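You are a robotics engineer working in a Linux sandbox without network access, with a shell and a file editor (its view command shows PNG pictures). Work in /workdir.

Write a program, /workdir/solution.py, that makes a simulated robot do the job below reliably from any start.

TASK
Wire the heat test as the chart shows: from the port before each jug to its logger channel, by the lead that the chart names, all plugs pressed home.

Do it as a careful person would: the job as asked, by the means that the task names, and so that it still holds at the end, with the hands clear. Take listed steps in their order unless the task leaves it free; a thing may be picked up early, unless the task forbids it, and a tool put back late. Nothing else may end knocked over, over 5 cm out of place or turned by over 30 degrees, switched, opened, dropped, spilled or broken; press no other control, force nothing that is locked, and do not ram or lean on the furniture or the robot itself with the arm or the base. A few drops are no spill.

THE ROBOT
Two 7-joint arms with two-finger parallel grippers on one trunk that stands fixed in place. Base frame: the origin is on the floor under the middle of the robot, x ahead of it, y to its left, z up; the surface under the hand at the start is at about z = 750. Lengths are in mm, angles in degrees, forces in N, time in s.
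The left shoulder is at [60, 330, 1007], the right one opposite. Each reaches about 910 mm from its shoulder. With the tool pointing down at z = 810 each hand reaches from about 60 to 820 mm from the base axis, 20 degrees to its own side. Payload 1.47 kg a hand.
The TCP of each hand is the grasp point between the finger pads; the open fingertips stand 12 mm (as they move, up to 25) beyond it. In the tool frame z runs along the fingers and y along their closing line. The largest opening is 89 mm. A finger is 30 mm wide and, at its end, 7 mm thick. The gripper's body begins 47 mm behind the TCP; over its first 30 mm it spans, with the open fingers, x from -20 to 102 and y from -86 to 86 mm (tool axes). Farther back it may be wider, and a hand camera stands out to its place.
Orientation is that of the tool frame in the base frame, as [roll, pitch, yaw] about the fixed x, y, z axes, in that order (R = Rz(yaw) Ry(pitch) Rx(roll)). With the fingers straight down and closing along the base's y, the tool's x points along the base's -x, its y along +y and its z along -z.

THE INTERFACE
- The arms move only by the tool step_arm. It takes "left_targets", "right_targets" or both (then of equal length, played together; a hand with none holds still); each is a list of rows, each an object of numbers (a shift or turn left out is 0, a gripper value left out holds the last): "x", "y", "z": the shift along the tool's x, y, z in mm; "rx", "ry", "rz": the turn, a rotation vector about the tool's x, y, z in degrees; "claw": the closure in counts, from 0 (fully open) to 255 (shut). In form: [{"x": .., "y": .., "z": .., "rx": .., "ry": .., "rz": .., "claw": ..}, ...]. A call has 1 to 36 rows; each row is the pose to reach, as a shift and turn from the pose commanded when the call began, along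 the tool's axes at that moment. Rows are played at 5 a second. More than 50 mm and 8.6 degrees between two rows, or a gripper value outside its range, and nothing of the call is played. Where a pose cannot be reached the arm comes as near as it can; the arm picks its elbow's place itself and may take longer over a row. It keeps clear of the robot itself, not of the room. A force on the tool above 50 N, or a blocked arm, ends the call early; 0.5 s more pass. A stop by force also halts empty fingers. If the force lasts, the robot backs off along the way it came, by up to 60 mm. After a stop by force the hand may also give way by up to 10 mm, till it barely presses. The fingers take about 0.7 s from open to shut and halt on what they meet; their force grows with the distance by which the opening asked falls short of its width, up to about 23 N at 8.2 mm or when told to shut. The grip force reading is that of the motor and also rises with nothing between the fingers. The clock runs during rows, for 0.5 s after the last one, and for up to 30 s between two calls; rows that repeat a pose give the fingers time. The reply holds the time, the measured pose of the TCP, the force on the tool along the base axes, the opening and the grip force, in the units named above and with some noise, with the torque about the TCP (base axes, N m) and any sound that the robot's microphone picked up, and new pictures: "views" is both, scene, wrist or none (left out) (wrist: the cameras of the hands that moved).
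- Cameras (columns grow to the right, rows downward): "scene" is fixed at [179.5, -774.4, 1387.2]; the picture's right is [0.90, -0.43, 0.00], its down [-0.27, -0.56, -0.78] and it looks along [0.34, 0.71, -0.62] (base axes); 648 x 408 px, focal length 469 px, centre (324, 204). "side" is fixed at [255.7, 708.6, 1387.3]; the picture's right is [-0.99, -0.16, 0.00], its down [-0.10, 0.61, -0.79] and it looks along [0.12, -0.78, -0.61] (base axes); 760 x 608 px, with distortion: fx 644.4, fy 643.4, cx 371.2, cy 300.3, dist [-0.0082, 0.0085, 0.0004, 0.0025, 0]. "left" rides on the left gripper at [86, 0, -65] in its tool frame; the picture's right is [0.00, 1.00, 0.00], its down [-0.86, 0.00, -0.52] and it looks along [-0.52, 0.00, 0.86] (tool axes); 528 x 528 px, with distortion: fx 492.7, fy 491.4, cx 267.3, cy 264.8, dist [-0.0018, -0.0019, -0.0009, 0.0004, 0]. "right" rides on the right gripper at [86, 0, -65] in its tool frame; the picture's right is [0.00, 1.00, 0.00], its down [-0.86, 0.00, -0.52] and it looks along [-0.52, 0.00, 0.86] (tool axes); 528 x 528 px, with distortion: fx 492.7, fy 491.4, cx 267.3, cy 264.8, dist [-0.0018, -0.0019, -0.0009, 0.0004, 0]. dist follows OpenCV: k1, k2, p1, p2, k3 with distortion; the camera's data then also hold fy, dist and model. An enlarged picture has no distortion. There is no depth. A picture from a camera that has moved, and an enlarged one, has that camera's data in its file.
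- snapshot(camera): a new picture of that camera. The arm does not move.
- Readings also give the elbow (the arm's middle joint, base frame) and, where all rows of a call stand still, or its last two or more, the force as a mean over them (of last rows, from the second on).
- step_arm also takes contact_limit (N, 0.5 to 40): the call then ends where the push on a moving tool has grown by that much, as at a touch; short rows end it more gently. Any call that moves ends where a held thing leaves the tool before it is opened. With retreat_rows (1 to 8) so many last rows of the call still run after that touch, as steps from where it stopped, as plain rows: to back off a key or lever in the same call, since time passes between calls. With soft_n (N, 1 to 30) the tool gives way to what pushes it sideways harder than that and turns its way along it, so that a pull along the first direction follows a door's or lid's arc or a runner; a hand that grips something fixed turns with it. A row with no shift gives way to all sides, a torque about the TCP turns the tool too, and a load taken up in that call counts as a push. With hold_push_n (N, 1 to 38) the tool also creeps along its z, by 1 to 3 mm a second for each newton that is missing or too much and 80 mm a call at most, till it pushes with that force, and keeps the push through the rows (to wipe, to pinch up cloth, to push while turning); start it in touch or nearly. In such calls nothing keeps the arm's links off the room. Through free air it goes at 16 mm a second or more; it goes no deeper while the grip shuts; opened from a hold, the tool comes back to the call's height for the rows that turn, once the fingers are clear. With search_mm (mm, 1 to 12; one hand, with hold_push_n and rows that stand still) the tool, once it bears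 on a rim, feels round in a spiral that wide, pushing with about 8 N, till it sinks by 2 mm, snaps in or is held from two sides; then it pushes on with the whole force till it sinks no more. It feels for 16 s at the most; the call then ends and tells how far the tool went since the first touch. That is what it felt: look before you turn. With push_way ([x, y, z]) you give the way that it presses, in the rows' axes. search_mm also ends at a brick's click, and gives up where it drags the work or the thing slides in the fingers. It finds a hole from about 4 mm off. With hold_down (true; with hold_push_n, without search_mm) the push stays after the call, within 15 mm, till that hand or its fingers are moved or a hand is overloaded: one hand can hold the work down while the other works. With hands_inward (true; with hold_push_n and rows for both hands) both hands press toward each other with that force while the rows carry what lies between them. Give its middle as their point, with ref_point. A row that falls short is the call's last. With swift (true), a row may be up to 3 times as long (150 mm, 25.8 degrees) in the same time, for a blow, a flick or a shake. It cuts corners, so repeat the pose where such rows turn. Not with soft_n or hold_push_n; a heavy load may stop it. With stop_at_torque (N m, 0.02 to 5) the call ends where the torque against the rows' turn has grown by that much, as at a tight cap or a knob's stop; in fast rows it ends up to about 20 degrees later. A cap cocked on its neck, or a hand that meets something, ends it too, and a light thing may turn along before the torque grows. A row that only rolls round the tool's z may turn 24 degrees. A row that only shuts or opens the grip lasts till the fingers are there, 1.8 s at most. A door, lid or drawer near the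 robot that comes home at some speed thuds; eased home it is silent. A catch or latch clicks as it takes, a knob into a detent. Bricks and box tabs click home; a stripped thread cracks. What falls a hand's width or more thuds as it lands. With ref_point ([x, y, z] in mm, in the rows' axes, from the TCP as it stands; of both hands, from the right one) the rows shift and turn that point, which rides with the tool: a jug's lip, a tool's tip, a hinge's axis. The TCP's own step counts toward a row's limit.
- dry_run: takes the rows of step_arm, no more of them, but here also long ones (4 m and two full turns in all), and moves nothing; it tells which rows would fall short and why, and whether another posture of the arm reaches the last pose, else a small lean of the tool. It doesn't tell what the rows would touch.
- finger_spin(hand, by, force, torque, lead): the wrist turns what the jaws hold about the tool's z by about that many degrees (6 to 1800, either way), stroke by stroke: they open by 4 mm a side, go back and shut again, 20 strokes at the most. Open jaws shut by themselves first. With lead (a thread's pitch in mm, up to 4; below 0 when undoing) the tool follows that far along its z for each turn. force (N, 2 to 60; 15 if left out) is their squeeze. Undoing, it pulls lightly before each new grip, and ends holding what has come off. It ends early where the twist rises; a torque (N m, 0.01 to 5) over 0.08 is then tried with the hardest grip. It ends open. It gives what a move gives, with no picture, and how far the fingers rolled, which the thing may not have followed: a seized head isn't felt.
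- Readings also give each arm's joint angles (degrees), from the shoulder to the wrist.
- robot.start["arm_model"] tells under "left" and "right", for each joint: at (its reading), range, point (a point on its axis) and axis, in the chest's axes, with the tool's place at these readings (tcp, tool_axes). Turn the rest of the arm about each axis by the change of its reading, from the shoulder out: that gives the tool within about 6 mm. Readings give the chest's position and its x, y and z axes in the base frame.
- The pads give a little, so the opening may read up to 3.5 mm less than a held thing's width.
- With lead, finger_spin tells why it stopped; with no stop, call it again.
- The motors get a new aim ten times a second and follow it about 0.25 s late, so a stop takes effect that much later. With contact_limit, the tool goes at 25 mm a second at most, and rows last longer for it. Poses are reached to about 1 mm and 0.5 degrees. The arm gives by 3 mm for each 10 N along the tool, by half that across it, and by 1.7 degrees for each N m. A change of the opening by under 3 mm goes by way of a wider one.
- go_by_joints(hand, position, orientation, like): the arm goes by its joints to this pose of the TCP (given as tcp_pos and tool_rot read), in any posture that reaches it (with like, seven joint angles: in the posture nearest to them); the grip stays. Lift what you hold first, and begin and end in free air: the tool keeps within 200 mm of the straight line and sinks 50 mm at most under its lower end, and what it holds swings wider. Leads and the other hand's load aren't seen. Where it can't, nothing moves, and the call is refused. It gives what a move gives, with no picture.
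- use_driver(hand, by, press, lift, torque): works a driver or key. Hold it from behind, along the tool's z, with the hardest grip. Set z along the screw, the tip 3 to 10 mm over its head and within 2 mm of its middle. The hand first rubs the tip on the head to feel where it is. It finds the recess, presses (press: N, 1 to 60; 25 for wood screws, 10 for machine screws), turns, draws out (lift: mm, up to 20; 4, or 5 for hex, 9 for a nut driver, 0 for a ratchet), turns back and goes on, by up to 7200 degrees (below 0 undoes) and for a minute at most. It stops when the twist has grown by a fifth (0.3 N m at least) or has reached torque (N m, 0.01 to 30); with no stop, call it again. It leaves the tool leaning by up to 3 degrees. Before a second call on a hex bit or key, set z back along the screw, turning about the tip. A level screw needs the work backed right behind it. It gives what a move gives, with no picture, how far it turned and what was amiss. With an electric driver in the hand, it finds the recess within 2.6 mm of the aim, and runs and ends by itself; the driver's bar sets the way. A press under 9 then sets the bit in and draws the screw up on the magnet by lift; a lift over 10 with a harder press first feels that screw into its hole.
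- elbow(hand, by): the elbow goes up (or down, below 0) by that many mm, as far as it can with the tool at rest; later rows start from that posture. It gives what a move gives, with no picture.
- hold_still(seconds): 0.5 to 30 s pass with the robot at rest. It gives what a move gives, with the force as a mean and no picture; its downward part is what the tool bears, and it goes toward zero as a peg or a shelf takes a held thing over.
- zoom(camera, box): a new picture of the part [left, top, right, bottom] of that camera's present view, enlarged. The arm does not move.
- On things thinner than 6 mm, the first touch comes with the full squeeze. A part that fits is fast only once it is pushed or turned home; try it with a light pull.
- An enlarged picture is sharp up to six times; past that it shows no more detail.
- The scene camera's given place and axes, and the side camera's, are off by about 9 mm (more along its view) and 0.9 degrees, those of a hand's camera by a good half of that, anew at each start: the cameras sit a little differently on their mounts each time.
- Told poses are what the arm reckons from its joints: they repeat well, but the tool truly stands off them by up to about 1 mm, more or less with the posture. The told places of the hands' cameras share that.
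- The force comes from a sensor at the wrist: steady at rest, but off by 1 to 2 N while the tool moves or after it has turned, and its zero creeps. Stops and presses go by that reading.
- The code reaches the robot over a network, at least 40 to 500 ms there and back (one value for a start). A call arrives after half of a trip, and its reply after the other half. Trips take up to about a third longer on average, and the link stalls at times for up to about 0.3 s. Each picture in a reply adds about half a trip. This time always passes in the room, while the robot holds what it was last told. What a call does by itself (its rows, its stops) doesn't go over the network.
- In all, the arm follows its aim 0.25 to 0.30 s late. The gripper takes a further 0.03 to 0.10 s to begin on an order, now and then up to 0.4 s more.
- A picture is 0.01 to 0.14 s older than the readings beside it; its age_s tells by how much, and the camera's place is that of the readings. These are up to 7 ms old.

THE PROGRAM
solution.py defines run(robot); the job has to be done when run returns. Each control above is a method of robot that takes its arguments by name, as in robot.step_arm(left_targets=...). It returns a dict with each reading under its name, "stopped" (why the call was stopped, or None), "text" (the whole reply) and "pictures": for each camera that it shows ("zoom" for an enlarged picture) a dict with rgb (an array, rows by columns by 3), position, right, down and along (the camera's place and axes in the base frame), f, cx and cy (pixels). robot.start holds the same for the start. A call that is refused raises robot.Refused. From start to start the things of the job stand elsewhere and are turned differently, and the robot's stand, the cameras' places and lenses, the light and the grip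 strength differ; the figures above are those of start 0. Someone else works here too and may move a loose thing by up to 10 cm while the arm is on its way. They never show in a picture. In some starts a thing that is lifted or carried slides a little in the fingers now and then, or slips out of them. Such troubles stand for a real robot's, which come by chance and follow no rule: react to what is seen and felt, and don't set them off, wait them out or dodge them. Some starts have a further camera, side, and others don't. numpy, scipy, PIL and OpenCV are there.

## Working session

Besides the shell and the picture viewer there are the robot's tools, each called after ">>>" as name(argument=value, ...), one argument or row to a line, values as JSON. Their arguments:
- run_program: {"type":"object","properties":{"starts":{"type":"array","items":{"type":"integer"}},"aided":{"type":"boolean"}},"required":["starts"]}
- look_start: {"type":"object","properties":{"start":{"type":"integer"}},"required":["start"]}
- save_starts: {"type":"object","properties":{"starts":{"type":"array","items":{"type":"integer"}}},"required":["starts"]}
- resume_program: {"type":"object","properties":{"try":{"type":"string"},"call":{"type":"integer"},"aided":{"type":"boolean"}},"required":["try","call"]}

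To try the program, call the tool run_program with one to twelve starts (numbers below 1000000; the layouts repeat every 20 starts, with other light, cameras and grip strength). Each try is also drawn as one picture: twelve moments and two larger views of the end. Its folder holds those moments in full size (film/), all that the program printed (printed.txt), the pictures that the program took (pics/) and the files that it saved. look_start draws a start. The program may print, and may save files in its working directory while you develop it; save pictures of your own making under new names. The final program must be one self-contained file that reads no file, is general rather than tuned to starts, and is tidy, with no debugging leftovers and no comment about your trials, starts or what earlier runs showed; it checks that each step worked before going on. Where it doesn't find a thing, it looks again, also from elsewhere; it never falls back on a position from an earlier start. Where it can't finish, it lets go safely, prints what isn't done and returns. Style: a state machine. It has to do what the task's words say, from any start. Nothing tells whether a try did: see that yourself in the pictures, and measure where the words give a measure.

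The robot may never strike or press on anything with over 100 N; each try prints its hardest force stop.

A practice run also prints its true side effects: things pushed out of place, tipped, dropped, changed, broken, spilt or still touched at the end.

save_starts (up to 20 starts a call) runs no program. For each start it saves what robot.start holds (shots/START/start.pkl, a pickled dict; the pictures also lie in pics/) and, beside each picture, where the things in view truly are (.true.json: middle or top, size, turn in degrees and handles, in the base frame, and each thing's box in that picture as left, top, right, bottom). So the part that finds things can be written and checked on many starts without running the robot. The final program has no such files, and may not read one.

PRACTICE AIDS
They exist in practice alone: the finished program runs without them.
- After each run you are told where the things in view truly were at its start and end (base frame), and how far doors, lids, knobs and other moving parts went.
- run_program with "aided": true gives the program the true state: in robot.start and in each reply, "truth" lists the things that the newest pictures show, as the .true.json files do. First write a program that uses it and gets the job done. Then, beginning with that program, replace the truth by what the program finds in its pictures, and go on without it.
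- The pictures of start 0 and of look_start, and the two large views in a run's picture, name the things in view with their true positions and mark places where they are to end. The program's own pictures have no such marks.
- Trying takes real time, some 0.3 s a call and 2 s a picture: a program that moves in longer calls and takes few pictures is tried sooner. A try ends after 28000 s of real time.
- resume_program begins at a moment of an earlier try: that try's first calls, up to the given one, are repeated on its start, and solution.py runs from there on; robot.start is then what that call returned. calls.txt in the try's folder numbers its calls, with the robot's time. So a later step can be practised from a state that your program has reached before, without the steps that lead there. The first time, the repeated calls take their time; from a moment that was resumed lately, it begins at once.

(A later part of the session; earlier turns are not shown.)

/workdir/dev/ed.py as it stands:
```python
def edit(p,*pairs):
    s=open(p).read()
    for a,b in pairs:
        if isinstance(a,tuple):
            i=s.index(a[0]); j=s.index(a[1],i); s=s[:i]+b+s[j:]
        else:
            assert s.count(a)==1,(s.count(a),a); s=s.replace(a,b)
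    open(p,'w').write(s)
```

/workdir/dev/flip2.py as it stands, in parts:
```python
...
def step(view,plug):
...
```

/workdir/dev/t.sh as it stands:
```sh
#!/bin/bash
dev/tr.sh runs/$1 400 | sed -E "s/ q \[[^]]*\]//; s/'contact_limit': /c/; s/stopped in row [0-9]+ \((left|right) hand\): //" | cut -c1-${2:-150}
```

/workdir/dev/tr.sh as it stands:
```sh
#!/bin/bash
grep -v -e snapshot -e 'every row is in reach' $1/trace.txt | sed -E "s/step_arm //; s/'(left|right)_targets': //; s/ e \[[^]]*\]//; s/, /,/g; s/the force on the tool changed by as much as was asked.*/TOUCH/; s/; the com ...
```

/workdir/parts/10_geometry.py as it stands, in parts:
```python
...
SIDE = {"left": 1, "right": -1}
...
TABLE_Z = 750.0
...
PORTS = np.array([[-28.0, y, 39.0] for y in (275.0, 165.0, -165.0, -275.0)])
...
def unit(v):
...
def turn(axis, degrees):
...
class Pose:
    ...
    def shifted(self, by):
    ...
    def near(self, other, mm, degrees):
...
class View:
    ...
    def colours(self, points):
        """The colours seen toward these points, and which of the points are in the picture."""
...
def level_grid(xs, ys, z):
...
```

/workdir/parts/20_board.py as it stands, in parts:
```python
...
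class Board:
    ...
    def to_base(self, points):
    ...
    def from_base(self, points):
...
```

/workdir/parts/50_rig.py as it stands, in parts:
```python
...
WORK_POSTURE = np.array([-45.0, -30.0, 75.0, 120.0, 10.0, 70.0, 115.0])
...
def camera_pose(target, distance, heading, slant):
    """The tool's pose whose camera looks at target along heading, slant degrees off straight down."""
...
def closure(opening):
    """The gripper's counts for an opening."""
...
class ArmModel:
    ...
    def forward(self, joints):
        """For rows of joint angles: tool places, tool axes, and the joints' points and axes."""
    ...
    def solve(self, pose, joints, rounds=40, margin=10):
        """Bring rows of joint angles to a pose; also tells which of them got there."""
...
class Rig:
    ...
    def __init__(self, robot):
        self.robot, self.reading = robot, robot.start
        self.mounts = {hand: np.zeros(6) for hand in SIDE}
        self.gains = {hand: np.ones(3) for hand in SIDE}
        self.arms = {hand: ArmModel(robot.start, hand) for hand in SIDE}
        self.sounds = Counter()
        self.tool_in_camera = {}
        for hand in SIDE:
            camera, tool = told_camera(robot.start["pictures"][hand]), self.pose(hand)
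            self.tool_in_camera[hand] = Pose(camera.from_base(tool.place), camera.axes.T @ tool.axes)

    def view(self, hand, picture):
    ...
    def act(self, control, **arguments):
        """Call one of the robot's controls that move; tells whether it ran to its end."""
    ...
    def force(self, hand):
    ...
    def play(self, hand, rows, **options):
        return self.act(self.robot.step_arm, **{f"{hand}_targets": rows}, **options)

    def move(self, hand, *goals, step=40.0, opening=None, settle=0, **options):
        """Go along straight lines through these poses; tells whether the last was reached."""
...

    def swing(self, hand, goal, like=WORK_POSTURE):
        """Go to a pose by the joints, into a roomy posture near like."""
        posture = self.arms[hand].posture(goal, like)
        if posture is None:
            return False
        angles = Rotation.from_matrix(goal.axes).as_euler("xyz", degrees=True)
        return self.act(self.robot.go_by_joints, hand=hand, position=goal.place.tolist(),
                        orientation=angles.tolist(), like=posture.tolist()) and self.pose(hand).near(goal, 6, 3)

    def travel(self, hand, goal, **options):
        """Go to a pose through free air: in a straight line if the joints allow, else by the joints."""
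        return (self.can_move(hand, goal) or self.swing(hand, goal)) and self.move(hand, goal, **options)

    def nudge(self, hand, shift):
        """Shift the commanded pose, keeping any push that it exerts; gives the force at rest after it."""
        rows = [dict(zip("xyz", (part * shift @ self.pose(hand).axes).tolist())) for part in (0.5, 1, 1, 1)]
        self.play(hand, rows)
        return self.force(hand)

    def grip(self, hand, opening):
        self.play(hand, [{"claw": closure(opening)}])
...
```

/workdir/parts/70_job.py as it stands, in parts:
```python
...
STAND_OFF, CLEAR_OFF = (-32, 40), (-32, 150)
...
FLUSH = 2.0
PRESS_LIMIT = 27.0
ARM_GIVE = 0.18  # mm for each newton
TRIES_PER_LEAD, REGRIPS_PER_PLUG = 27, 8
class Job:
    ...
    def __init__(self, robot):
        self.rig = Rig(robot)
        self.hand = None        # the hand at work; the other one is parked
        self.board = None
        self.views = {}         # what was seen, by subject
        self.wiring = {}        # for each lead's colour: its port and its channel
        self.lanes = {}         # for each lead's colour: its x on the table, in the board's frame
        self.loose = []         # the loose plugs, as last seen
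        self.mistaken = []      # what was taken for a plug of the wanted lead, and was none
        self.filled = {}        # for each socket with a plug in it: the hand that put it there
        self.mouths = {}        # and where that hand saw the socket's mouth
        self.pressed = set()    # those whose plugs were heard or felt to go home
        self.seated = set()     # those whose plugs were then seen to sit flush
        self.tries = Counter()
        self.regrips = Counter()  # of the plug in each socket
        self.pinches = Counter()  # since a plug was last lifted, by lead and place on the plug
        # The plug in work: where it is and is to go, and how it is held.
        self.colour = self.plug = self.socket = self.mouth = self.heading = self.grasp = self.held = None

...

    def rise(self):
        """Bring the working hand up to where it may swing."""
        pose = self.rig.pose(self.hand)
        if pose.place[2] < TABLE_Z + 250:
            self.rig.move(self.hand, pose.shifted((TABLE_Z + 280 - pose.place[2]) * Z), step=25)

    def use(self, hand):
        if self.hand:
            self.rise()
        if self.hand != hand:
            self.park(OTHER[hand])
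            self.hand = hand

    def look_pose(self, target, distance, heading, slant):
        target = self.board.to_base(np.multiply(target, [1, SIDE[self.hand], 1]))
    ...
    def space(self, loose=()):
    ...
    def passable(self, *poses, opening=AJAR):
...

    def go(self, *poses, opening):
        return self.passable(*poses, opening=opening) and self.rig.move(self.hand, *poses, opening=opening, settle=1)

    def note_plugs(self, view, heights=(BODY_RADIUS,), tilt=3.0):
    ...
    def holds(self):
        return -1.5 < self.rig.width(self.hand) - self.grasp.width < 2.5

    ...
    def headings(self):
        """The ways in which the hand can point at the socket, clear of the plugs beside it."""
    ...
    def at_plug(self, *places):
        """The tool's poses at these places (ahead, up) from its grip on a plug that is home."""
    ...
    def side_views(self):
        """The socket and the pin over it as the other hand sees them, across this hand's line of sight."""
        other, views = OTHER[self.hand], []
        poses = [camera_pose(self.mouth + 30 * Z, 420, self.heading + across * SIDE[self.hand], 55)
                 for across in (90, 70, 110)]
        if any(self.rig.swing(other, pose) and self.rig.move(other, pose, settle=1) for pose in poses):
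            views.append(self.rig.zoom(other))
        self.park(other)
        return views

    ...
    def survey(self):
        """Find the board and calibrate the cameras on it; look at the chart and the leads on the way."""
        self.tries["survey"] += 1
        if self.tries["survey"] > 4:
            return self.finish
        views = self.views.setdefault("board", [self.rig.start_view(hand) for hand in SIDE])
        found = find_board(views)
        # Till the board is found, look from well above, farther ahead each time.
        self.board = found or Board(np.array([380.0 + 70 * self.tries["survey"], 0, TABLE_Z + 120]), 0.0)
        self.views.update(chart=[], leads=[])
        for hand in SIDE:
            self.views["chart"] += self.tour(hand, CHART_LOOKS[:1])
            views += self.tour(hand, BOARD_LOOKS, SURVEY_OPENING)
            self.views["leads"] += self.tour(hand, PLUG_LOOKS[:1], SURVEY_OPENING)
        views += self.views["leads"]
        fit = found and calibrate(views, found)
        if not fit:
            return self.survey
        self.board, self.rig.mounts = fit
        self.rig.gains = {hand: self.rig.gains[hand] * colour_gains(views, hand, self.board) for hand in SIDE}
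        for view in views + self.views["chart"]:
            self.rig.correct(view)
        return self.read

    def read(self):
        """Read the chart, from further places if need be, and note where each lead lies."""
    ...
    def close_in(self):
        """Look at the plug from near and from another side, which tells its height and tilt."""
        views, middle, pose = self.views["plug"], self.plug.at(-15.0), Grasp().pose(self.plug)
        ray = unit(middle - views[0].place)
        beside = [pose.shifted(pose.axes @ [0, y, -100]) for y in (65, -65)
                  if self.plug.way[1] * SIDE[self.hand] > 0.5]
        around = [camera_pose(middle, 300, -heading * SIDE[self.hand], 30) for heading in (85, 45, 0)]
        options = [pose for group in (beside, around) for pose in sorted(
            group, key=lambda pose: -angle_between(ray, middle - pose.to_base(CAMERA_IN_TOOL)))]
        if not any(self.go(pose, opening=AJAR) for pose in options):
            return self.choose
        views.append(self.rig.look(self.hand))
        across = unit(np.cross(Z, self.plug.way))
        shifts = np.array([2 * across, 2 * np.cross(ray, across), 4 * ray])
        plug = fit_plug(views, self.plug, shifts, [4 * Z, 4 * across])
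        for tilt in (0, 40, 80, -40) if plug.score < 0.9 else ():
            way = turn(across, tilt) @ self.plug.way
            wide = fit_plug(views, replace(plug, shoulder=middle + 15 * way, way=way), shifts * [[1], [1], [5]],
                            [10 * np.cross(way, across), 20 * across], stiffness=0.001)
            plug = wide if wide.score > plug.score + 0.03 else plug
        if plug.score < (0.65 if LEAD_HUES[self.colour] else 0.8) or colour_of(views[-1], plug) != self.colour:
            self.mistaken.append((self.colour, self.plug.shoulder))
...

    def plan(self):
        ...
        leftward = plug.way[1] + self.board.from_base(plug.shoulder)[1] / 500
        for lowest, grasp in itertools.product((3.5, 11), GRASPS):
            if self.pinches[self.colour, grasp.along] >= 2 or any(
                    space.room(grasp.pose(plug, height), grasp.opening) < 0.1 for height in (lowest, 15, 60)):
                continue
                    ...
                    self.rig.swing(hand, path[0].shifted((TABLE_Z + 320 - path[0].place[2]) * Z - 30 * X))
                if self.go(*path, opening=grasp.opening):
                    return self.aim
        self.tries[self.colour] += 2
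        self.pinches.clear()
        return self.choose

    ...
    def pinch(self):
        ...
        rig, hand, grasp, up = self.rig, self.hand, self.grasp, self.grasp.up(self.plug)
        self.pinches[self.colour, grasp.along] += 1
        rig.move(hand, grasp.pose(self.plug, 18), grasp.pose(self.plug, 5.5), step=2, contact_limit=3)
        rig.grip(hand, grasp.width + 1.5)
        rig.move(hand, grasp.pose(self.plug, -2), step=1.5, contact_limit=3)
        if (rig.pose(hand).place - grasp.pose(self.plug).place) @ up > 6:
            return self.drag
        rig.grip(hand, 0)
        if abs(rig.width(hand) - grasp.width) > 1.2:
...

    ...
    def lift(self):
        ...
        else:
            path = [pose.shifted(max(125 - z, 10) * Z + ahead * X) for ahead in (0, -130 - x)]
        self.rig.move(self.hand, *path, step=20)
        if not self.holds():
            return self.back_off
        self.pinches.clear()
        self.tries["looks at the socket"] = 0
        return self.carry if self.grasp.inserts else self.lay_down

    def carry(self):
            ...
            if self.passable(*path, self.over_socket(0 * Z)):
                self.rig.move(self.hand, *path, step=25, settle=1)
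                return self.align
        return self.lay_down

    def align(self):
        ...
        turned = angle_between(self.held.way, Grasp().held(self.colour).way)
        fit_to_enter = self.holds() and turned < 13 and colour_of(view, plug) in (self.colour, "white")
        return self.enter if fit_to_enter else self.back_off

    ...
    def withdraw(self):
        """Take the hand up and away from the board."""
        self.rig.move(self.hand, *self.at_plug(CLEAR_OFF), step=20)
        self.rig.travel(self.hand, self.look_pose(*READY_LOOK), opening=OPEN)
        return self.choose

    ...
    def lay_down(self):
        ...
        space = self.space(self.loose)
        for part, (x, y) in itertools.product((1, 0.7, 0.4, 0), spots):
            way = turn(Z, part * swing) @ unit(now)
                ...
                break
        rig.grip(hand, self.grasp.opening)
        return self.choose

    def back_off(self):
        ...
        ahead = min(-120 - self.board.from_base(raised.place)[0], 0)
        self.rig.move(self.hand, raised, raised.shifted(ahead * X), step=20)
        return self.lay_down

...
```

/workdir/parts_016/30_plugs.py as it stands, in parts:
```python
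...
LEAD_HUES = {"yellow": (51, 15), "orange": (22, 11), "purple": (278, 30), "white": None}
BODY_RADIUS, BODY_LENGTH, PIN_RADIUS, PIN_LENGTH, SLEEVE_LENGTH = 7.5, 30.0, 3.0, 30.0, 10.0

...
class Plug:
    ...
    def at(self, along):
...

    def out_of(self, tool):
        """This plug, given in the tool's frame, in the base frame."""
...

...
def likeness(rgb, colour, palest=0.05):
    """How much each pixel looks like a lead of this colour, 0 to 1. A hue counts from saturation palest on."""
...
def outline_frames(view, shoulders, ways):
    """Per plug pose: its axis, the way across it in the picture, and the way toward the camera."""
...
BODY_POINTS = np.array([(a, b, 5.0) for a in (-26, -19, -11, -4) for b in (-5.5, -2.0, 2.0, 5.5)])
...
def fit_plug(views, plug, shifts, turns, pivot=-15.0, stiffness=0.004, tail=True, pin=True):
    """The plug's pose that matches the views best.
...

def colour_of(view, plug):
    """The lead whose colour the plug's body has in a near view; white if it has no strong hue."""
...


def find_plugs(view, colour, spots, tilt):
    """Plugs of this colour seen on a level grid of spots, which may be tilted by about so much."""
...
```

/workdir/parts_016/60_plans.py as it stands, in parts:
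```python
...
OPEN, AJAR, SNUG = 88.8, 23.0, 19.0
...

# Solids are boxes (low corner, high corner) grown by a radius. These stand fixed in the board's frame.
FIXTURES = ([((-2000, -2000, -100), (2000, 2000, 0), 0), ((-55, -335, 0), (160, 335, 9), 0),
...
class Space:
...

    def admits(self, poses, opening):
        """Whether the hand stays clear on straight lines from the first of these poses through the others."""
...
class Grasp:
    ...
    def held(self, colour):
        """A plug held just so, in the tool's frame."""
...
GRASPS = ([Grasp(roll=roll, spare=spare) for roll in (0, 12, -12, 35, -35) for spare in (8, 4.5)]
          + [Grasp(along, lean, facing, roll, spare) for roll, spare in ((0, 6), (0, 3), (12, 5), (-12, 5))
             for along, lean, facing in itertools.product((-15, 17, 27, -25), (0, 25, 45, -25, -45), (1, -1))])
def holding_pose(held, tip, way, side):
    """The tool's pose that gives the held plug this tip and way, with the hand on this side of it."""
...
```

View /workdir/v/m.png

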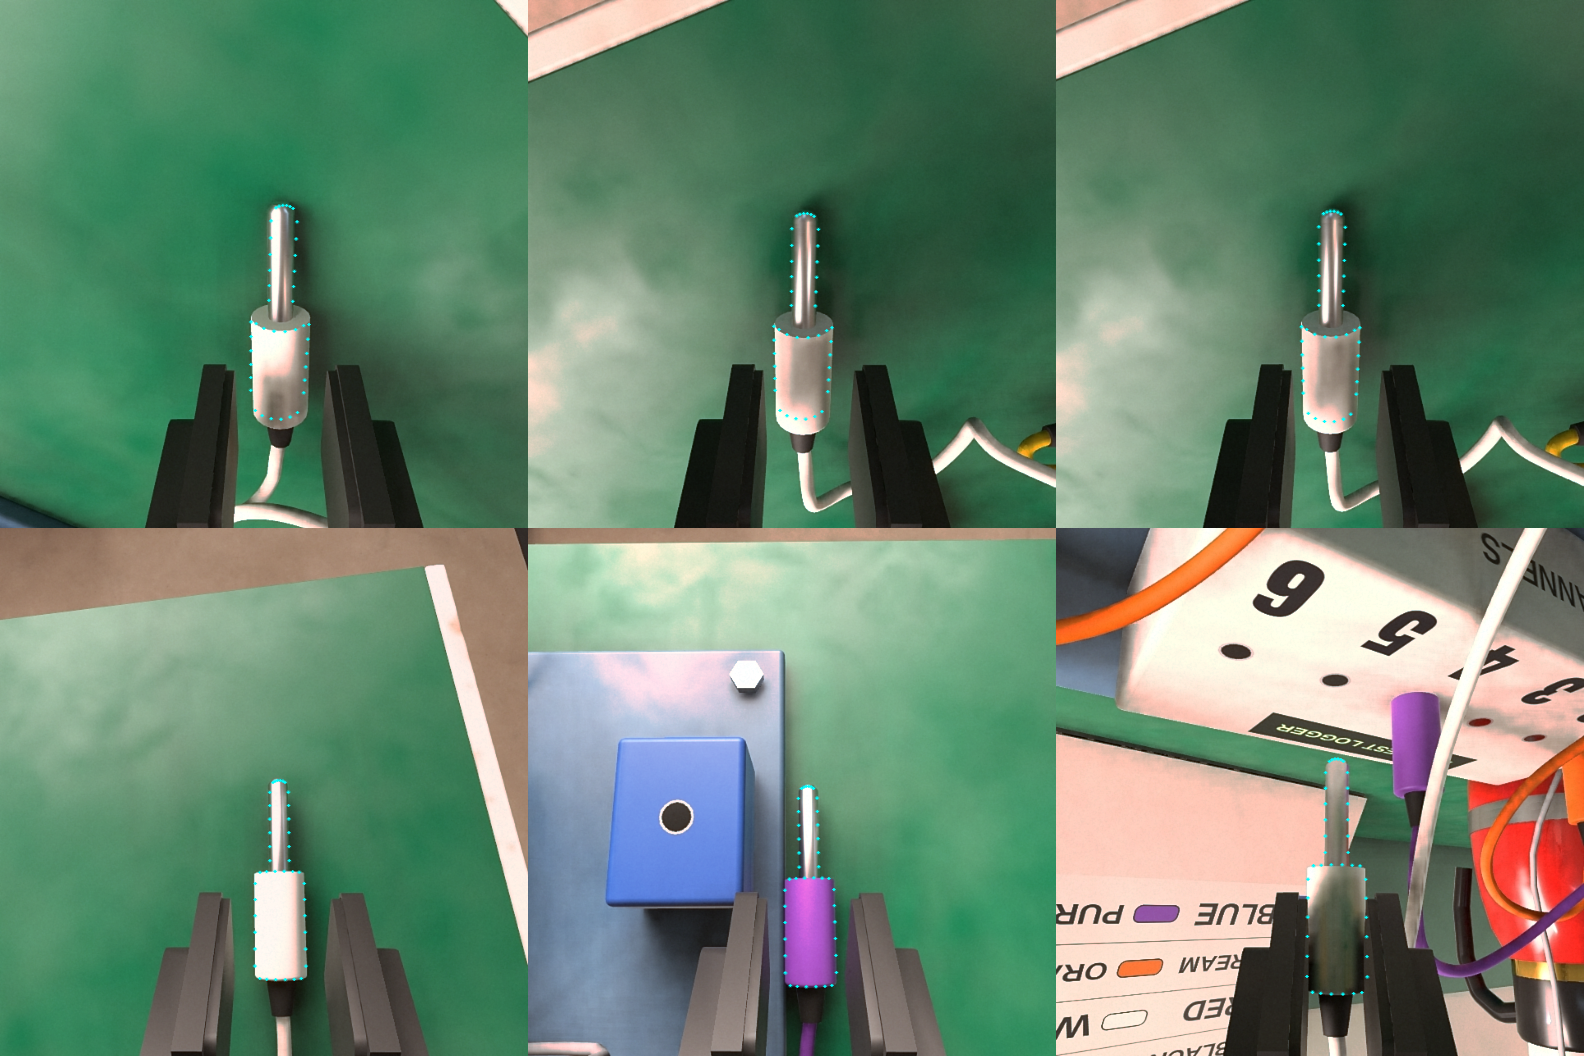

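```bash
cd /workdir; cp -r parts parts_020wb; python - <<'EOF'
exec(open('dev/ed.py').read())
edit('parts/30_plugs.py',
('''    def out_of(self, tool):''','''    def reversed(self):
        return replace(self, shoulder=self.at(-BODY_LENGTH), way=-self.way)

    def out_of(self, tool):'''),
(('def colour_of','def find_plugs'),'''def colours_on(view, plug, points):
    """The colours seen at these points of the plug's outline frame."""
    return view.colours(plug.shoulder + points @ outline_frames(view, plug.shoulder[None], plug.way[None])[0])[0]


def colour_of(view, plug, palest=0.22):
    """The lead whose colour the plug's body has in a near view; white if it has no strong hue."""
    body = colours_on(view, plug, BODY_POINTS)
    return max(LEAD_HUES, key=lambda colour: likeness(body, colour, palest).mean() if LEAD_HUES[colour] else 0.4)


def tail_contrast(views, plug):
    """How much brighter the cable is than the sleeve. A pin that is taken for them shows no such step."""
    points = level_grid(-BODY_LENGTH - np.array([5, 6.5, 8, 12.5, 14, 15.5]), np.linspace(-1.5, 1.5, 5), 2.5)
    sleeve, cable = np.transpose([colours_on(view, plug, points).max(2).reshape(2, -1).mean(1) for view in views])
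    return np.log((cable + 20) / (sleeve + 20)).sum()


'''),
(", PIN_LENGTH, SLEEVE_LENGTH = 7.5, 30.0, 3.0, 30.0, 10.0",", PIN_LENGTH = 7.5, 30.0, 3.0, 30.0"))

edit('parts/60_plans.py',
(('# Solids are boxes','    def admits'),'''# Solids are boxes (low corner, high corner) grown by a radius. These stand fixed in the board's frame:
# the table, the plate, the logger, the ports and the jugs with their probes.
FIXTURES = ([((-2000, -2000, -100), (2000, 2000, 0), 0), ((-55, -335, 0), (160, 335, 9), 0),
             ((-47, -96, 0), (53, 96, 55), 0)]
            + [((-47, y - 24, 0), (-9, y + 24, z), 0) for _, y, z in PORTS]
            + [((75, y, 0), (75, y, 185), 54) for _, y, _ in PORTS])


def hand_solids(opening):
    """The fingers, knuckles, palm, camera and wrist in the tool's frame, each with a step to sample it by."""
    pad = opening / 2
    half = [((-15, pad, 5), (15, pad + 7.5, 25), 4),
            ((-15, pad, -20), (15, pad + 13, 5), 7),
            ((-18, pad, -50), (18, pad + 42, -22), 12),
            ((-22, 0, -130), (32, 60, -47), 20),
            ((-62, 0, -128), (-30, 30, -86), 20),
            ((78, 0, -98), (110, 22, -62), 16),
            ((-45, 0, -280), (45, 45, -130), 30)]
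    return [(*np.sort(np.multiply(corners, [1, side, 1]), 0), step) for *corners, step in half for side in (1, -1)]


def box_points(low, high, step):
    spans = [np.linspace(a, b, int(np.ceil((b - a) / step)) + 1) for a, b in zip(low, high)]
    return np.stack(np.meshgrid(*spans), -1).reshape(-1, 3)


def box_distances(points, boxes):
    """From each point (rows) to each box (columns), below zero inside it."""
    low, high = (np.array([box[corner] for box in boxes], np.float32) for corner in (0, 1))
    points = points.astype(np.float32)[:, None]
    gaps = np.maximum(low - points, points - high)
    return np.linalg.norm(np.maximum(gaps, 0), axis=2) + np.minimum(gaps.max(2), 0)


class Space:
    """What the hand has to keep clear of: the fixtures and these plugs, each as a row of beads."""

    def __init__(self, board, plugs=()):
        beads = [(a, BODY_RADIUS) for a in np.arange(-28, 0, 4)] + [(a, PIN_RADIUS) for a in np.arange(-39, 30, 3)]
        self.board = board
        self.beads = np.reshape([plug.at(along) for plug in plugs for along, _ in beads], (-1, 3))
        self.radii = np.reshape([radius for _ in plugs for _, radius in beads], (-1, 1))

    def room(self, pose, opening):
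        """The hand's least distance from the solids, below zero where it is inside one."""
        hand = hand_solids(opening)
        points = self.board.from_base(pose.to_base(np.vstack([box_points(*solid) for solid in hand])))
        nearest = (box_distances(points, FIXTURES) - [radius for _, _, radius in FIXTURES]).min()
        return (box_distances(pose.from_base(self.beads), hand) - self.radii).min(initial=nearest)

'''))

edit('parts/50_rig.py',
('''        self.sounds = Counter()
''','''        self.sounds = Counter()
        self.shut = dict.fromkeys(SIDE, False)  # whether the fingers were last told to shut
        self.space = None                       # what a swing has to clear, once that is known
'''),
('''        return self.act(self.robot.step_arm, **''','''        if "claw" in rows[0]:
            self.shut[hand] = rows[0]["claw"] == closure(0)
        return self.act(self.robot.step_arm, **'''),
(('    def swing(','    def travel('),'''    def swing(self, hand, goal, like=WORK_POSTURE):
        """Go to a pose by the joints, into a roomy posture near like; higher up if the jugs are in the way."""
        arm, joints = self.arms[hand], np.array([self.reading[f"{hand}_joint angles"]])
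        for lift in (0, 80, 160):
            start, end = self.pose(hand).shifted(lift * Z), goal.shifted(lift * Z)
            posture = arm.posture(end, like)
            if posture is None:
                continue
            sweep = map(Pose, *arm.forward(np.linspace(arm.solve(start, joints, margin=0)[0][0], posture, 12))[:2])
            if self.space and any(self.space.room(pose, OPEN) < 10 for pose in (goal, *sweep)):
                continue
            if lift:
                self.move(hand, start)
            angles = Rotation.from_matrix(end.axes).as_euler("xyz", degrees=True)
            arrived = self.act(self.robot.go_by_joints, hand=hand, position=end.place.tolist(),
                               orientation=angles.tolist(), like=posture.tolist()) and self.pose(hand).near(end, 6, 3)
            return arrived and (not lift or self.move(hand, goal))
        return False

'''))

edit('parts/70_job.py',
('''PRESS_LIMIT = 27.0
''','''PRESS_LIMIT, SNAG_LIMIT = 27.0, 12.0
'''),
('''        self.pinches = Counter()  # since a plug was last lifted, by lead and place on the plug
''','''        self.grasps = []        # those tried since a plug was last lifted, each with its lead's colour
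'''),
(('    def rise(self)','    def use('),'''    def rise(self):
        """Bring the working hand up to where it may swing. If a lead holds it back, let that slide off."""
        rig, hand = self.rig, self.hand
        for opening in (OPEN, SNUG, OPEN, SNUG):
            pose = rig.pose(hand)
            height = pose.place[2] - TABLE_Z
            if height > 250 or rig.move(hand, pose.shifted((280 - height) * Z), contact_limit=SNAG_LIMIT):
                return
            pose, pull = rig.pose(hand), rig.force(hand)
            upright = turn(np.cross(pose.axes[:, 2], -Z), np.degrees(1)) @ pose.axes
            self.go(Pose(pose.place + 30 * pull / (np.linalg.norm(pull) + 1), upright), opening=opening,
                    contact_limit=SNAG_LIMIT)

'''),
('''    def go(self, *poses, opening):
        return self.passable(*poses, opening=opening) and self.rig.move(self.hand, *poses, opening=opening, settle=1)
''','''    def go(self, *poses, opening, **options):
        return (self.passable(*poses, opening=opening)
                and self.rig.move(self.hand, *poses, opening=opening, settle=1, **options))

    def haul(self, *poses):
        """Move with a lead in the hand; stop if it snags."""
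        return self.rig.move(self.hand, *poses, step=25, settle=1, contact_limit=SNAG_LIMIT)
'''),
('''        return -1.5 < self.rig.width''','''        return self.rig.shut[self.hand] and -1.5 < self.rig.width'''),
('''        poses = [camera_pose(self.mouth + 30 * Z, 420, self.heading + across * SIDE[self.hand], 55)
                 for across in (90, 70, 110)]
''','''        across = min(90 + (self.heading - self.board.yaw) * SIDE[self.hand], 75)
        poses = [camera_pose(self.mouth + 30 * Z, 420, self.board.yaw + angle * SIDE[self.hand], 55)
                 for angle in (across, across - 15, across + 15)]
'''),
('''        self.views.update(chart=[], leads=[])
''','''        self.rig.space = found and Space(found)
        self.views.update(chart=[], leads=[])
'''),
('''        if plug.score < (0.65 if LEAD_HUES[self.colour] else 0.8) or''','''        if tail_contrast(views, plug.reversed()) > tail_contrast(views, plug):
            plug = fit_plug(views, plug.reversed(), shifts, [4 * Z, 4 * across])
        if plug.score < (0.65 if LEAD_HUES[self.colour] else 0.8) or'''),
('''        for lowest, grasp in itertools.product((3.5, 11), GRASPS):
            if self.pinches[self.colour, grasp.along] >= 2 or any(
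''','''        failed = [grasp for colour, grasp in self.grasps if colour == self.colour]
        for lowest, grasp in itertools.product((3.5, 11), GRASPS):
            if grasp in failed or sum(other.along == grasp.along for other in failed) > 2 or any(
'''),
('''                if self.go(*path, opening=grasp.opening):
                    return self.aim
        self.tries[self.colour] += 2
        self.pinches.clear()
''','''                if self.passable(*path, opening=grasp.opening):
                    self.grasps.append((self.colour, grasp))
                    over = (self.rig.move(hand, path[0], opening=grasp.opening)
                            and self.rig.move(hand, path[1], settle=1, contact_limit=5))
                    return self.aim if over else self.choose
        self.tries[self.colour] += 2
        self.grasps.clear()
'''),
('''        self.pinches[self.colour, grasp.along] += 1
''',''),
('''        if (rig.pose(hand).place - grasp.pose(self.plug).place) @ up > 6:
            return self.drag
''','''        short = (rig.pose(hand).place - grasp.pose(self.plug).place) @ up
        if short > 6:
            return self.drag if short < 2 * BODY_RADIUS else self.back_off
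'''),
('''        self.rig.move(self.hand, *path, step=20)
        if not self.holds():
            return self.back_off
        self.pinches.clear()
''','''        if not self.haul(*path) or not self.holds():
            return self.back_off
        self.grasps.clear()
'''),
('''                self.rig.move(self.hand, *path, step=25, settle=1)
                return self.align
''','''                return self.align if self.haul(*path) else self.back_off
'''),
('colour_of(view, plug) in (self.colour, "white")','colour_of(view, plug, 0.4) in (self.colour, "white")'),
('''        self.rig.move(self.hand, *self.at_plug(CLEAR_OFF), step=20)
''','''        self.rise()
'''),
(('''        for part, (x, y) in itertools.product((1, 0.7, 0.4, 0), spots):''','''        rig.grip(hand, self.grasp.opening)
        return self.choose'''),'''        for part in (1, 0.7, 0.4, 0):
            way = turn(Z, part * swing) @ unit(now)
            poses = (holding_pose(self.held, self.board.to_base([x, side * (far + y), BODY_RADIUS]) + 45 * way, way, Z)
                     for x, y in spots)
            free = (pose for pose in poses
                    if min(space.room(pose.shifted(8 * Z + 20 * way), 30), space.room(pose.shifted(8 * Z), 10)) > 3)
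            paths = ([pose.shifted(70 * Z), pose.shifted(25 * Z)] for pose in itertools.islice(free, 5))
            if path := next((path for path in paths if self.passable(*path)), None):
                self.haul(*path)
                break
        pose = rig.pose(hand)
        rig.move(hand, pose.shifted((TABLE_Z + 15 - pose.place[2]) * Z), step=3, contact_limit=3)
'''),
('''        self.rig.move(self.hand, raised, raised.shifted(ahead * X), step=20)
''','''        self.haul(raised, raised.shifted(ahead * X))
'''))
EOF
cat > /tmp/a.py <<'EOF'
import glob,pickle,time
def load(p):
    g={}; exec(''.join(open(f).read() for f in sorted(glob.glob(p+'/*.py'))),g); return g
log,ex=pickle.load(open('runs/020_start35/log.pkl','rb'))
class R: start=ex['start']
for p in ('parts_020wb','parts'):
    g=load(p); np=g['np']; j=g['Job'](R); j.board=g['Board'](*ex['board']); j.held=g['Grasp']().held('white')
    for hand,s,filled in (('left',3,[0,1,4,7,8]),('left',0,[1,3,4,7]),('right',1,[0,3,4,8]),('right',4,[0,1,3,8]),('left',1,[0,3,4]),('right',3,[0,1,4]),('left',6,[7]),('left',7,[6,0]),('right',8,[9,4]),('right',9,[8])):
        j.hand,j.socket,j.filled=hand,s,dict.fromkeys(filled); j.mouth=j.board.to_base(g['SOCKETS'][s]); t=time.time()
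        print(p,hand,s,[round(-(h-j.board.yaw)*g['SIDE'][hand]) for h in j.headings()],round(time.time()-t,3))
EOF
python /tmp/a.py
```

```text
parts_020wb left 3 [32, 42, 24, 15, 52, 5, -10, 65] 0.191
parts_020wb left 0 [32, 42, 24, 15, 52, 5, -10] 0.15
parts_020wb right 1 [32, 42, 24, 15, 52, 5, -10, 65] 0.162
parts_020wb right 4 [32, 42, 24, 15, 52, 5, -10, 65] 0.171
parts_020wb left 1 [32, 24, 15, 5, -10] 0.142
parts_020wb right 3 [32, 24, 15, 5, -10] 0.133
parts_020wb left 6 [32, 42, 24, 15, 52, 5, -10, 65] 0.054
parts_020wb left 7 [32, 42, 24, 15, 52, 5, -10, 65] 0.084
parts_020wb right 8 [-22, -12, 32, 42, 24, 15, 52, 5, -10, 65] 0.097
parts_020wb right 9 [-22, -12, 32, 42, 24, 15, 52, 5, -10, 65] 0.055
parts left 3 [32, 42, 24, 15, 52, 5, -10, 65] 0.022
parts left 0 [32, 42, 24, 15, 52, 5, -10] 0.021
parts right 1 [32, 42, 24, 15, 52, 5, -10, 65] 0.035
parts right 4 [32, 42, 24, 15, 52, 5, -10, 65] 0.037
parts left 1 [32, 24, 15, 5, -10] 0.04
parts right 3 [32, 24, 15, 5, -10] 0.041
parts left 6 [32, 42, 24, 15, 52, 5, -10, 65] 0.036
parts left 7 [32, 42, 24, 15, 52, 5, -10, 65] 0.047
parts right 8 [-22, -12, 32, 42, 24, 15, 52, 5, -10, 65] 0.06
parts right 9 [-22, -12, 32, 42, 24, 15, 52, 5, -10, 65] 0.057
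```

```bash
cd /workdir; python - <<'EOF'
exec(open('dev/ed.py').read())
edit('parts/70_job.py',
(('''            pose, pull = rig.pose(hand), rig.force(hand)''','''    def use('''),'''            slack = rig.pose(hand).shifted(30 * unit(rig.force(hand) - 3 * Z))
            rig.move(hand, slack, contact_limit=SNAG_LIMIT)
            upright = turn(np.cross(slack.axes[:, 2], -Z), np.degrees(1)) @ slack.axes
            self.go(Pose(slack.place, upright), opening=opening, contact_limit=SNAG_LIMIT)

'''))
EOF
cat parts/*.py dev/tap.py > solution.py; python -m pyflakes solution.py 2>&1 | head; awk 'length>120{print FILENAME": "FNR}' parts/*.py
```

```text
python3.13: No module named pyflakes
```

>>> run_program(
  starts=[32,27,43],
  aided=true,
)

```text
start 32: the program ran to its end; ended at 773 s after 389 calls; force stops 0; side effects: none; picture: runs/021_start32/film.png
truly, at the start (base frame, mm): yellow lead middle [323.0, 199.0, 753.0]; yellow plug middle [313.0, 483.0, 757.0], turned -179.0 degrees; yellow plug middle [326.0, -85.0, 758.0], turned -15.0 degrees; white lead middle [332.0, 55.0, 753.0]; white plug middle [333.0, 338.0, 757.0], turned 0.0 degrees; white plug middle [326.0, -229.0, 757.0], turned 177.0 degrees; orange lead middle [405.0, 173.0, 754.0]; orange plug middle [435.0, 456.0, 757.0], turned -8.0 degrees; orange plug middle [371.0, -110.0, 757.0], turned 174.0 degrees; purple lead middle [398.0, 113.0, 753.0]; purple plug middle [378.0, 396.0, 757.0], turned 3.0 degrees; purple plug middle [418.0, -171.0, 757.0], turned -176.0 degrees
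truly, at the end (base frame, mm): yellow lead middle [483.0, 195.0, 811.0]; yellow plug middle [489.0, 355.0, 793.0], turned -112.0 degrees; yellow plug middle [517.0, 125.0, 809.0], turned -82.0 degrees; white lead middle [464.0, 97.0, 802.0]; white plug middle [489.0, 245.0, 793.0], turned -23.0 degrees; white plug middle [517.0, 35.0, 809.0], turned -156.0 degrees; orange lead middle [490.0, 28.0, 806.0]; orange plug middle [517.0, 155.0, 809.0], turned 14.0 degrees; orange plug middle [489.0, -85.0, 793.0], turned 132.0 degrees; purple lead middle [489.0, -50.0, 813.0]; purple plug middle [517.0, 65.0, 809.0], turned -5.0 degrees; purple plug middle [489.0, -195.0, 793.0], turned 152.0 degrees; brass guide bush middle [590.0, 760.0, 763.0], turned -90.0 degrees; brass guide bush middle [650.0, 760.0, 763.0], turned -90.0 degrees
survey read choose 
orange OK; orange OK; purple OK; purple OK; white OK; white OK; yellow OK; yellow OK inspect finish | t 772.8 calls 389 pics 60 {'rip': 4, 'snap': 8} -0.3/1.18 0.1/1.11 -0.0/0.97 0.0/1.21 -0.1/0.98 -0.5/1.05 0.5/1.25 -0.2/1.14

start 27: the program ran to its end; ended at 796 s after 466 calls; force stops 0; side effects: none; picture: runs/021_start27/film.png
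truly, at the start (base frame, mm): yellow lead middle [310.0, 211.0, 753.0]; yellow plug middle [347.0, 493.0, 757.0], turned -9.0 degrees; yellow plug middle [259.0, -70.0, 757.0], turned 172.0 degrees; white lead middle [311.0, 53.0, 754.0]; white plug middle [290.0, 333.0, 757.0], turned 15.0 degrees; white plug middle [297.0, -231.0, 757.0], turned -180.0 degrees; orange lead middle [332.0, 88.0, 753.0]; orange plug middle [302.0, 367.0, 758.0], turned -150.0 degrees; orange plug middle [332.0, -197.0, 757.0], turned 0.0 degrees; purple lead middle [378.0, 111.0, 753.0]; purple plug middle [373.0, 396.0, 757.0], turned 1.0 degrees; purple plug middle [377.0, -174.0, 757.0], turned 180.0 degrees; wiring chart middle [798.0, 179.0, 926.0], turned -98.0 degrees
truly, at the end (base frame, mm): yellow lead middle [406.0, 201.0, 798.0]; yellow plug middle [439.0, 355.0, 793.0], turned -23.0 degrees; yellow plug middle [467.0, 125.0, 809.0], turned -139.0 degrees; white lead middle [432.0, 109.0, 815.0]; white plug middle [439.0, 245.0, 793.0], turned -10.0 degrees; white plug middle [467.0, 35.0, 809.0], turned -174.0 degrees; orange lead middle [487.0, 48.0, 850.0]; orange plug middle [467.0, 155.0, 809.0], turned 12.0 degrees; orange plug middle [439.0, -85.0, 793.0], turned 169.0 degrees; purple lead middle [507.0, -52.0, 815.0]; purple plug middle [467.0, 65.0, 809.0], turned -41.0 degrees; purple plug middle [439.0, -195.0, 793.0], turned 168.0 degrees; brass guide bush middle [540.0, 760.0, 763.0], turned -90.0 degrees; brass guide bush middle [600.0, 760.0, 763.0], turned -90.0 degrees; grey spacer middle [520.0, 890.0, 772.0], turned -90.0 degrees; black thumb nut middle [660.0, 765.0, 757.0], turned -90.0 degrees
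survey read choose 
purple OK; purple close_in plan aim pinch lift lay_down choose 
purple OK; orange OK; orange close_in plan aim pinch drag back_off choose 
orange close_in plan aim pinch lift lay_down choose 
orange OK; yellow OK; yellow OK; white OK; white OK inspect finish | t 796.3 calls 466 pics 69 {'rip': 4, 'snap': 8} -0.5/1.08 -0.1/1.10 0.0/1.16 0.1/1.16 0.3/1.01 0.2/1.11 -0.5/0.76 0.3/1.00

start 43: the program ran to its end; ended at 661 s after 389 calls; force stops 0; side effects: none; picture: runs/021_start43/film.png
truly, at the start (base frame, mm): yellow lead middle [348.0, -87.0, 753.0]; yellow plug middle [352.0, 198.0, 757.0], turned -1.0 degrees; yellow plug middle [338.0, -372.0, 757.0], turned 178.0 degrees; white lead middle [389.0, -149.0, 753.0]; white plug middle [391.0, 136.0, 757.0], turned 0.0 degrees; white plug middle [383.0, -434.0, 757.0], turned 179.0 degrees; orange lead middle [434.0, -103.0, 753.0]; orange plug middle [438.0, 182.0, 757.0], turned -1.0 degrees; orange plug middle [426.0, -388.0, 757.0], turned 178.0 degrees; purple lead middle [470.0, -173.0, 753.0]; purple plug middle [472.0, 112.0, 757.0], turned 0.0 degrees; purple plug middle [463.0, -458.0, 757.0], turned 179.0 degrees
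truly, at the end (base frame, mm): yellow lead middle [536.0, 14.0, 821.0]; yellow plug middle [539.0, 155.0, 793.0], turned -25.0 degrees; yellow plug middle [567.0, -75.0, 809.0], turned -176.0 degrees; white lead middle [533.0, -92.0, 815.0]; white plug middle [539.0, 45.0, 793.0], turned -24.0 degrees; white plug middle [567.0, -165.0, 809.0], turned -177.0 degrees; orange lead middle [586.0, -157.0, 851.0]; orange plug middle [567.0, -45.0, 809.0], turned -6.0 degrees; orange plug middle [539.0, -285.0, 793.0], turned 149.0 degrees; purple lead middle [608.0, -249.0, 816.0]; purple plug middle [567.0, -135.0, 809.0], turned -5.0 degrees; purple plug middle [539.0, -395.0, 793.0], turned 147.0 degrees
survey read choose 
purple OK; purple OK; orange OK; orange OK; white OK; white OK; yellow OK; yellow OK inspect finish | t 661.4 calls 389 pics 60 {'rip': 2, 'snap': 8} -0.9/1.10 -0.5/1.10 -0.5/1.20 -0.3/1.17 -0.3/0.69 -0.0/0.94 -0.0/1.15 0.6/1.13
```

```bash
cd /workdir; python dev/swing.py 021; cat > dev/times.py <<'EOF'
import sys,re,glob,collections
for d in sorted(glob.glob('runs/'+sys.argv[1]+'*')):
    T=collections.Counter(); t0=0
    for l in open(d+'/trace.txt'):
        if l.startswith('=='): tag=l.split()[1]
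        m=re.search(r' t ([\d.]+) \[',l)
        if m: T[tag]+=float(m[1])-t0; t0=float(m[1])
    print(d,{k:round(v) for k,v in T.items()})
EOF
python dev/times.py 021; python dev/times.py 020_start21; dev/t.sh 021_start32 150 | sed -n '48,100p' | grep -v "fit "
```

```text
021_start27 51 [(20, 0, 35, 'r', 'survey', 42), (21, 0, 16, 'l', 'survey', 32), (41, 3, 1, 'r', 'survey', 228), (52, 6, 62, 'l', 'align', 71)]
021_start32 45 [(14, 3, 1, 'r', 'survey', 234), (16, 1, 16, 'l', 'survey', 41), (19, 0, 35, 'r', 'survey', 51), (55, 4, 148, 'l', 'align', 66)]
021_start43 44 [(18, 1, 35, 'r', 'survey', 60), (23, 0, 16, 'l', 'survey', 47), (68, 1, 149, 'l', 'align', 88), (71, 10, 146, 'l', 'align', 88)]
runs/021_start27 {'survey': 48, 'find': 100, 'close_in': 48, 'plan': 75, 'pinch': 73, 'lift': 30, 'carry': 88, 'align': 50, 'enter': 36, 'press': 105, 'release': 24, 'withdraw': 88, 'lay_down': 16, 'drag': 2, 'back_off': 1, 'inspect': 9, 'finish': 4}
runs/021_start32 {'survey': 56, 'find': 61, 'close_in': 40, 'plan': 49, 'pinch': 67, 'lift': 26, 'carry': 96, 'align': 62, 'enter': 43, 'press': 128, 'release': 28, 'withdraw': 102, 'inspect': 11, 'finish': 4}
runs/021_start43 {'survey': 43, 'find': 52, 'close_in': 32, 'plan': 35, 'pinch': 55, 'lift': 24, 'carry': 91, 'align': 58, 'enter': 37, 'press': 110, 'release': 25, 'withdraw': 86, 'inspect': 10, 'finish': 3}
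runs/020_start21 {'survey': 40, 'find': 66, 'close_in': 42, 'plan': 24, 'pinch': 64, 'lift': 12, 'carry': 43, 'align': 48, 'enter': 34, 'press': 102, 'release': 23, 'withdraw': 41, 'lay_down': 11, 'inspect': 9, 'finish': 3}
== choose None right None 
== find orange right None 
39 go_by_joints right {} t 68.8 [357.9,-159.1,1050.5] [-180.0,-31.2,-89.7] F [0.7,0.8,-1.2] w 44.8 
41 right {2} t 70.6 [358.3,-159.0,1050.0] [179.9,-31.2,-89.7] F [0.9,0.9,-1.1] w 88.3 
== close_in orange right 8 
44 right {8} t 76.1 [318.5,-4.7,850.5] [179.8,-43.8,-96.7] F [1.0,0.7,-1.1] w 23.2 
== plan orange right 8 
48 right {3} t 79.3 [374.7,-81.2,839.1] [-179.9,-44.8,-97.0] F [0.5,0.8,-1.1] w 23.2 
49 right {2,c5} t 82.0 [375.9,-81.2,800.5] [-179.5,-45.3,-96.8] F [0.0,0.1,0.2] w 23.2 
== aim orange right 8 
== pinch orange right 8 
51 right {9,c3} t 85.4 [376.3,-80.1,784.2] [179.6,-44.9,-96.7] F [0.0,0.2,-0.1] w 23.2 
52 right {1} t 86.7 [376.3,-80.0,784.4] [179.6,-44.9,-96.7] F [-0.1,0.2,-0.1] w 16.3 
53 right {6,c3} t 88.8 [375.1,-81.6,778.4] [179.6,-44.9,-96.2] F [0.1,0.0,0.8] w 16.3 ["TOUCH
54 right {1} t 90.2 [375.1,-81.6,778.4] [179.6,-44.9,-96.2] F [0.1,-0.1,0.3] w 14.7 
== lift orange right 8 
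55 right {4,c12.0} t 93.4 [377.2,-66.5,828.5] [179.6,-44.9,-96.2] F [0.0,-0.3,-0.3] w 14.7 
== carry orange right 8 
57 right {22,c12.0} t 101.2 [458.3,-82.5,900.6] [-179.9,45.2,172.9] F [-1.1,-0.7,1.0] w 14.7 
58 right {4,c12.0} t 103.8 [470.4,-75.7,873.4] [-180.0,45.1,158.6] F [0.0,0.1,0.3] w 14.7 
== align orange right 8 
59 go_by_joints left {} t 107.0 [427.6,147.5,1035.2] [180.0,23.9,105.1] F [-0.1,-0.2,-0.2] w 45.1 
60 left {2} t 108.4 [426.6,146.9,1035.2] [180.0,23.8,105.1] F [0.0,-0.1,-0.1] w 45.1 
61 zoom left {'box': [176,176,352,352]} 2.99 times; it has an f,cx and cy of its own pic 13
62 go_by_joints left {} t 111.6 [363.4,651.8,1052.1] [179.8,-21.2,120.2] F [0.0,-0.2,-0.3] w 45.1 
     mouth [-0.4 -0.4 -0.5] held [-9.8  0.5 22.1] 42.0
== enter orange right 8 
64 right {4,c6} t 114.1 [466.8,-75.6,857.1] [179.1,48.0,157.7] F [-0.1,-0.1,-0.1] w 14.7 
65 right {10,c11} t 117.0 [467.1,-76.2,842.4] [179.2,48.0,157.2] F [0.1,0.0,-0.3] w 14.7 
== press orange right 8 
66 right {4} t 118.7 [466.9,-76.2,839.9] [179.2,48.1,157.2] F [-0.6,-0.7,3.4] w 14.7 
67 right {4} t 120.5 [467.1,-76.1,836.9] [179.2,48.1,157.2] F [-0.8,-0.6,3.9] w 14.7 
68 right {4} t 122.2 [467.6,-76.5,833.6] [179.2,48.4,157.1] F [0.4,-1.3,6.0] w 14.7 
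69 right {4} t 123.9 [467.5,-76.4,831.6] [179.0,48.5,157.0] F [0.1,-0.7,9.6] w 14.7 
70 right {4} t 125.6 [468.2,-76.3,827.5] [179.2,48.6,157.1] F [0.3,-0.4,9.2] w 14.7 
71 right {4} t 127.3 [468.1,-76.5,823.5] [179.0,48.7,157.0] F [2.1,-0.1,9.3] w 14.7 
72 right {4} t 129.1 [468.4,-76.4,820.5] [179.1,48.7,157.0] F [-0.7,0.0,11.4] w 14.7 ['heard: snap']
73 right {4} t 130.8 [468.4,-76.4,820.3] [179.0,48.9,156.9] F [0.7,-0.1,15.3] w 14.7 
```

>>> save_starts(
  starts=[40,41,42,44,45,46,47,48,49,50,51,52,53,54,55,56,57,58,59,60],
)

```text
shots/40: start.pkl, pics/000_scene.true.json, pics/000_right.true.json, pics/000_left.true.json, pics/000_side.true.json
shots/41: start.pkl, pics/000_scene.true.json, pics/000_right.true.json, pics/000_left.true.json, pics/000_side.true.json
shots/42: start.pkl, pics/000_scene.true.json, pics/000_right.true.json, pics/000_left.true.json, pics/000_side.true.json
shots/44: start.pkl, pics/000_scene.true.json, pics/000_right.true.json, pics/000_left.true.json, pics/000_side.true.json
shots/45: start.pkl, pics/000_scene.true.json, pics/000_right.true.json, pics/000_left.true.json, pics/000_side.true.json
shots/46: start.pkl, pics/000_scene.true.json, pics/000_right.true.json, pics/000_left.true.json, pics/000_side.true.json
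shots/47: start.pkl, pics/000_scene.true.json, pics/000_right.true.json, pics/000_left.true.json, pics/000_side.true.json
shots/48: start.pkl, pics/000_scene.true.json, pics/000_right.true.json, pics/000_left.true.json, pics/000_side.true.json
shots/49: start.pkl, pics/000_scene.true.json, pics/000_right.true.json, pics/000_left.true.json, pics/000_side.true.json
shots/50: start.pkl, pics/000_scene.true.json, pics/000_right.true.json, pics/000_left.true.json, pics/000_side.true.json
shots/51: start.pkl, pics/000_scene.true.json, pics/000_right.true.json, pics/000_left.true.json, pics/000_side.true.json
shots/52: start.pkl, pics/000_scene.true.json, pics/000_right.true.json, pics/000_left.true.json, pics/000_side.true.json
shots/53: start.pkl, pics/000_scene.true.json, pics/000_right.true.json, pics/000_left.true.json, pics/000_side.true.json
shots/54: start.pkl, pics/000_scene.true.json, pics/000_right.true.json, pics/000_left.true.json, pics/000_side.true.json
shots/55: start.pkl, pics/000_scene.true.json, pics/000_right.true.json, pics/000_left.true.json, pics/000_side.true.json
shots/56: start.pkl, pics/000_scene.true.json, pics/000_right.true.json, pics/000_left.true.json, pics/000_side.true.json
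shots/57: start.pkl, pics/000_scene.true.json, pics/000_right.true.json, pics/000_left.true.json, pics/000_side.true.json
shots/58: start.pkl, pics/000_scene.true.json, pics/000_right.true.json, pics/000_left.true.json, pics/000_side.true.json
shots/59: start.pkl, pics/000_scene.true.json, pics/000_right.true.json, pics/000_left.true.json, pics/000_side.true.json
shots/60: start.pkl, pics/000_scene.true.json, pics/000_right.true.json, pics/000_left.true.json, pics/000_side.true.json
```

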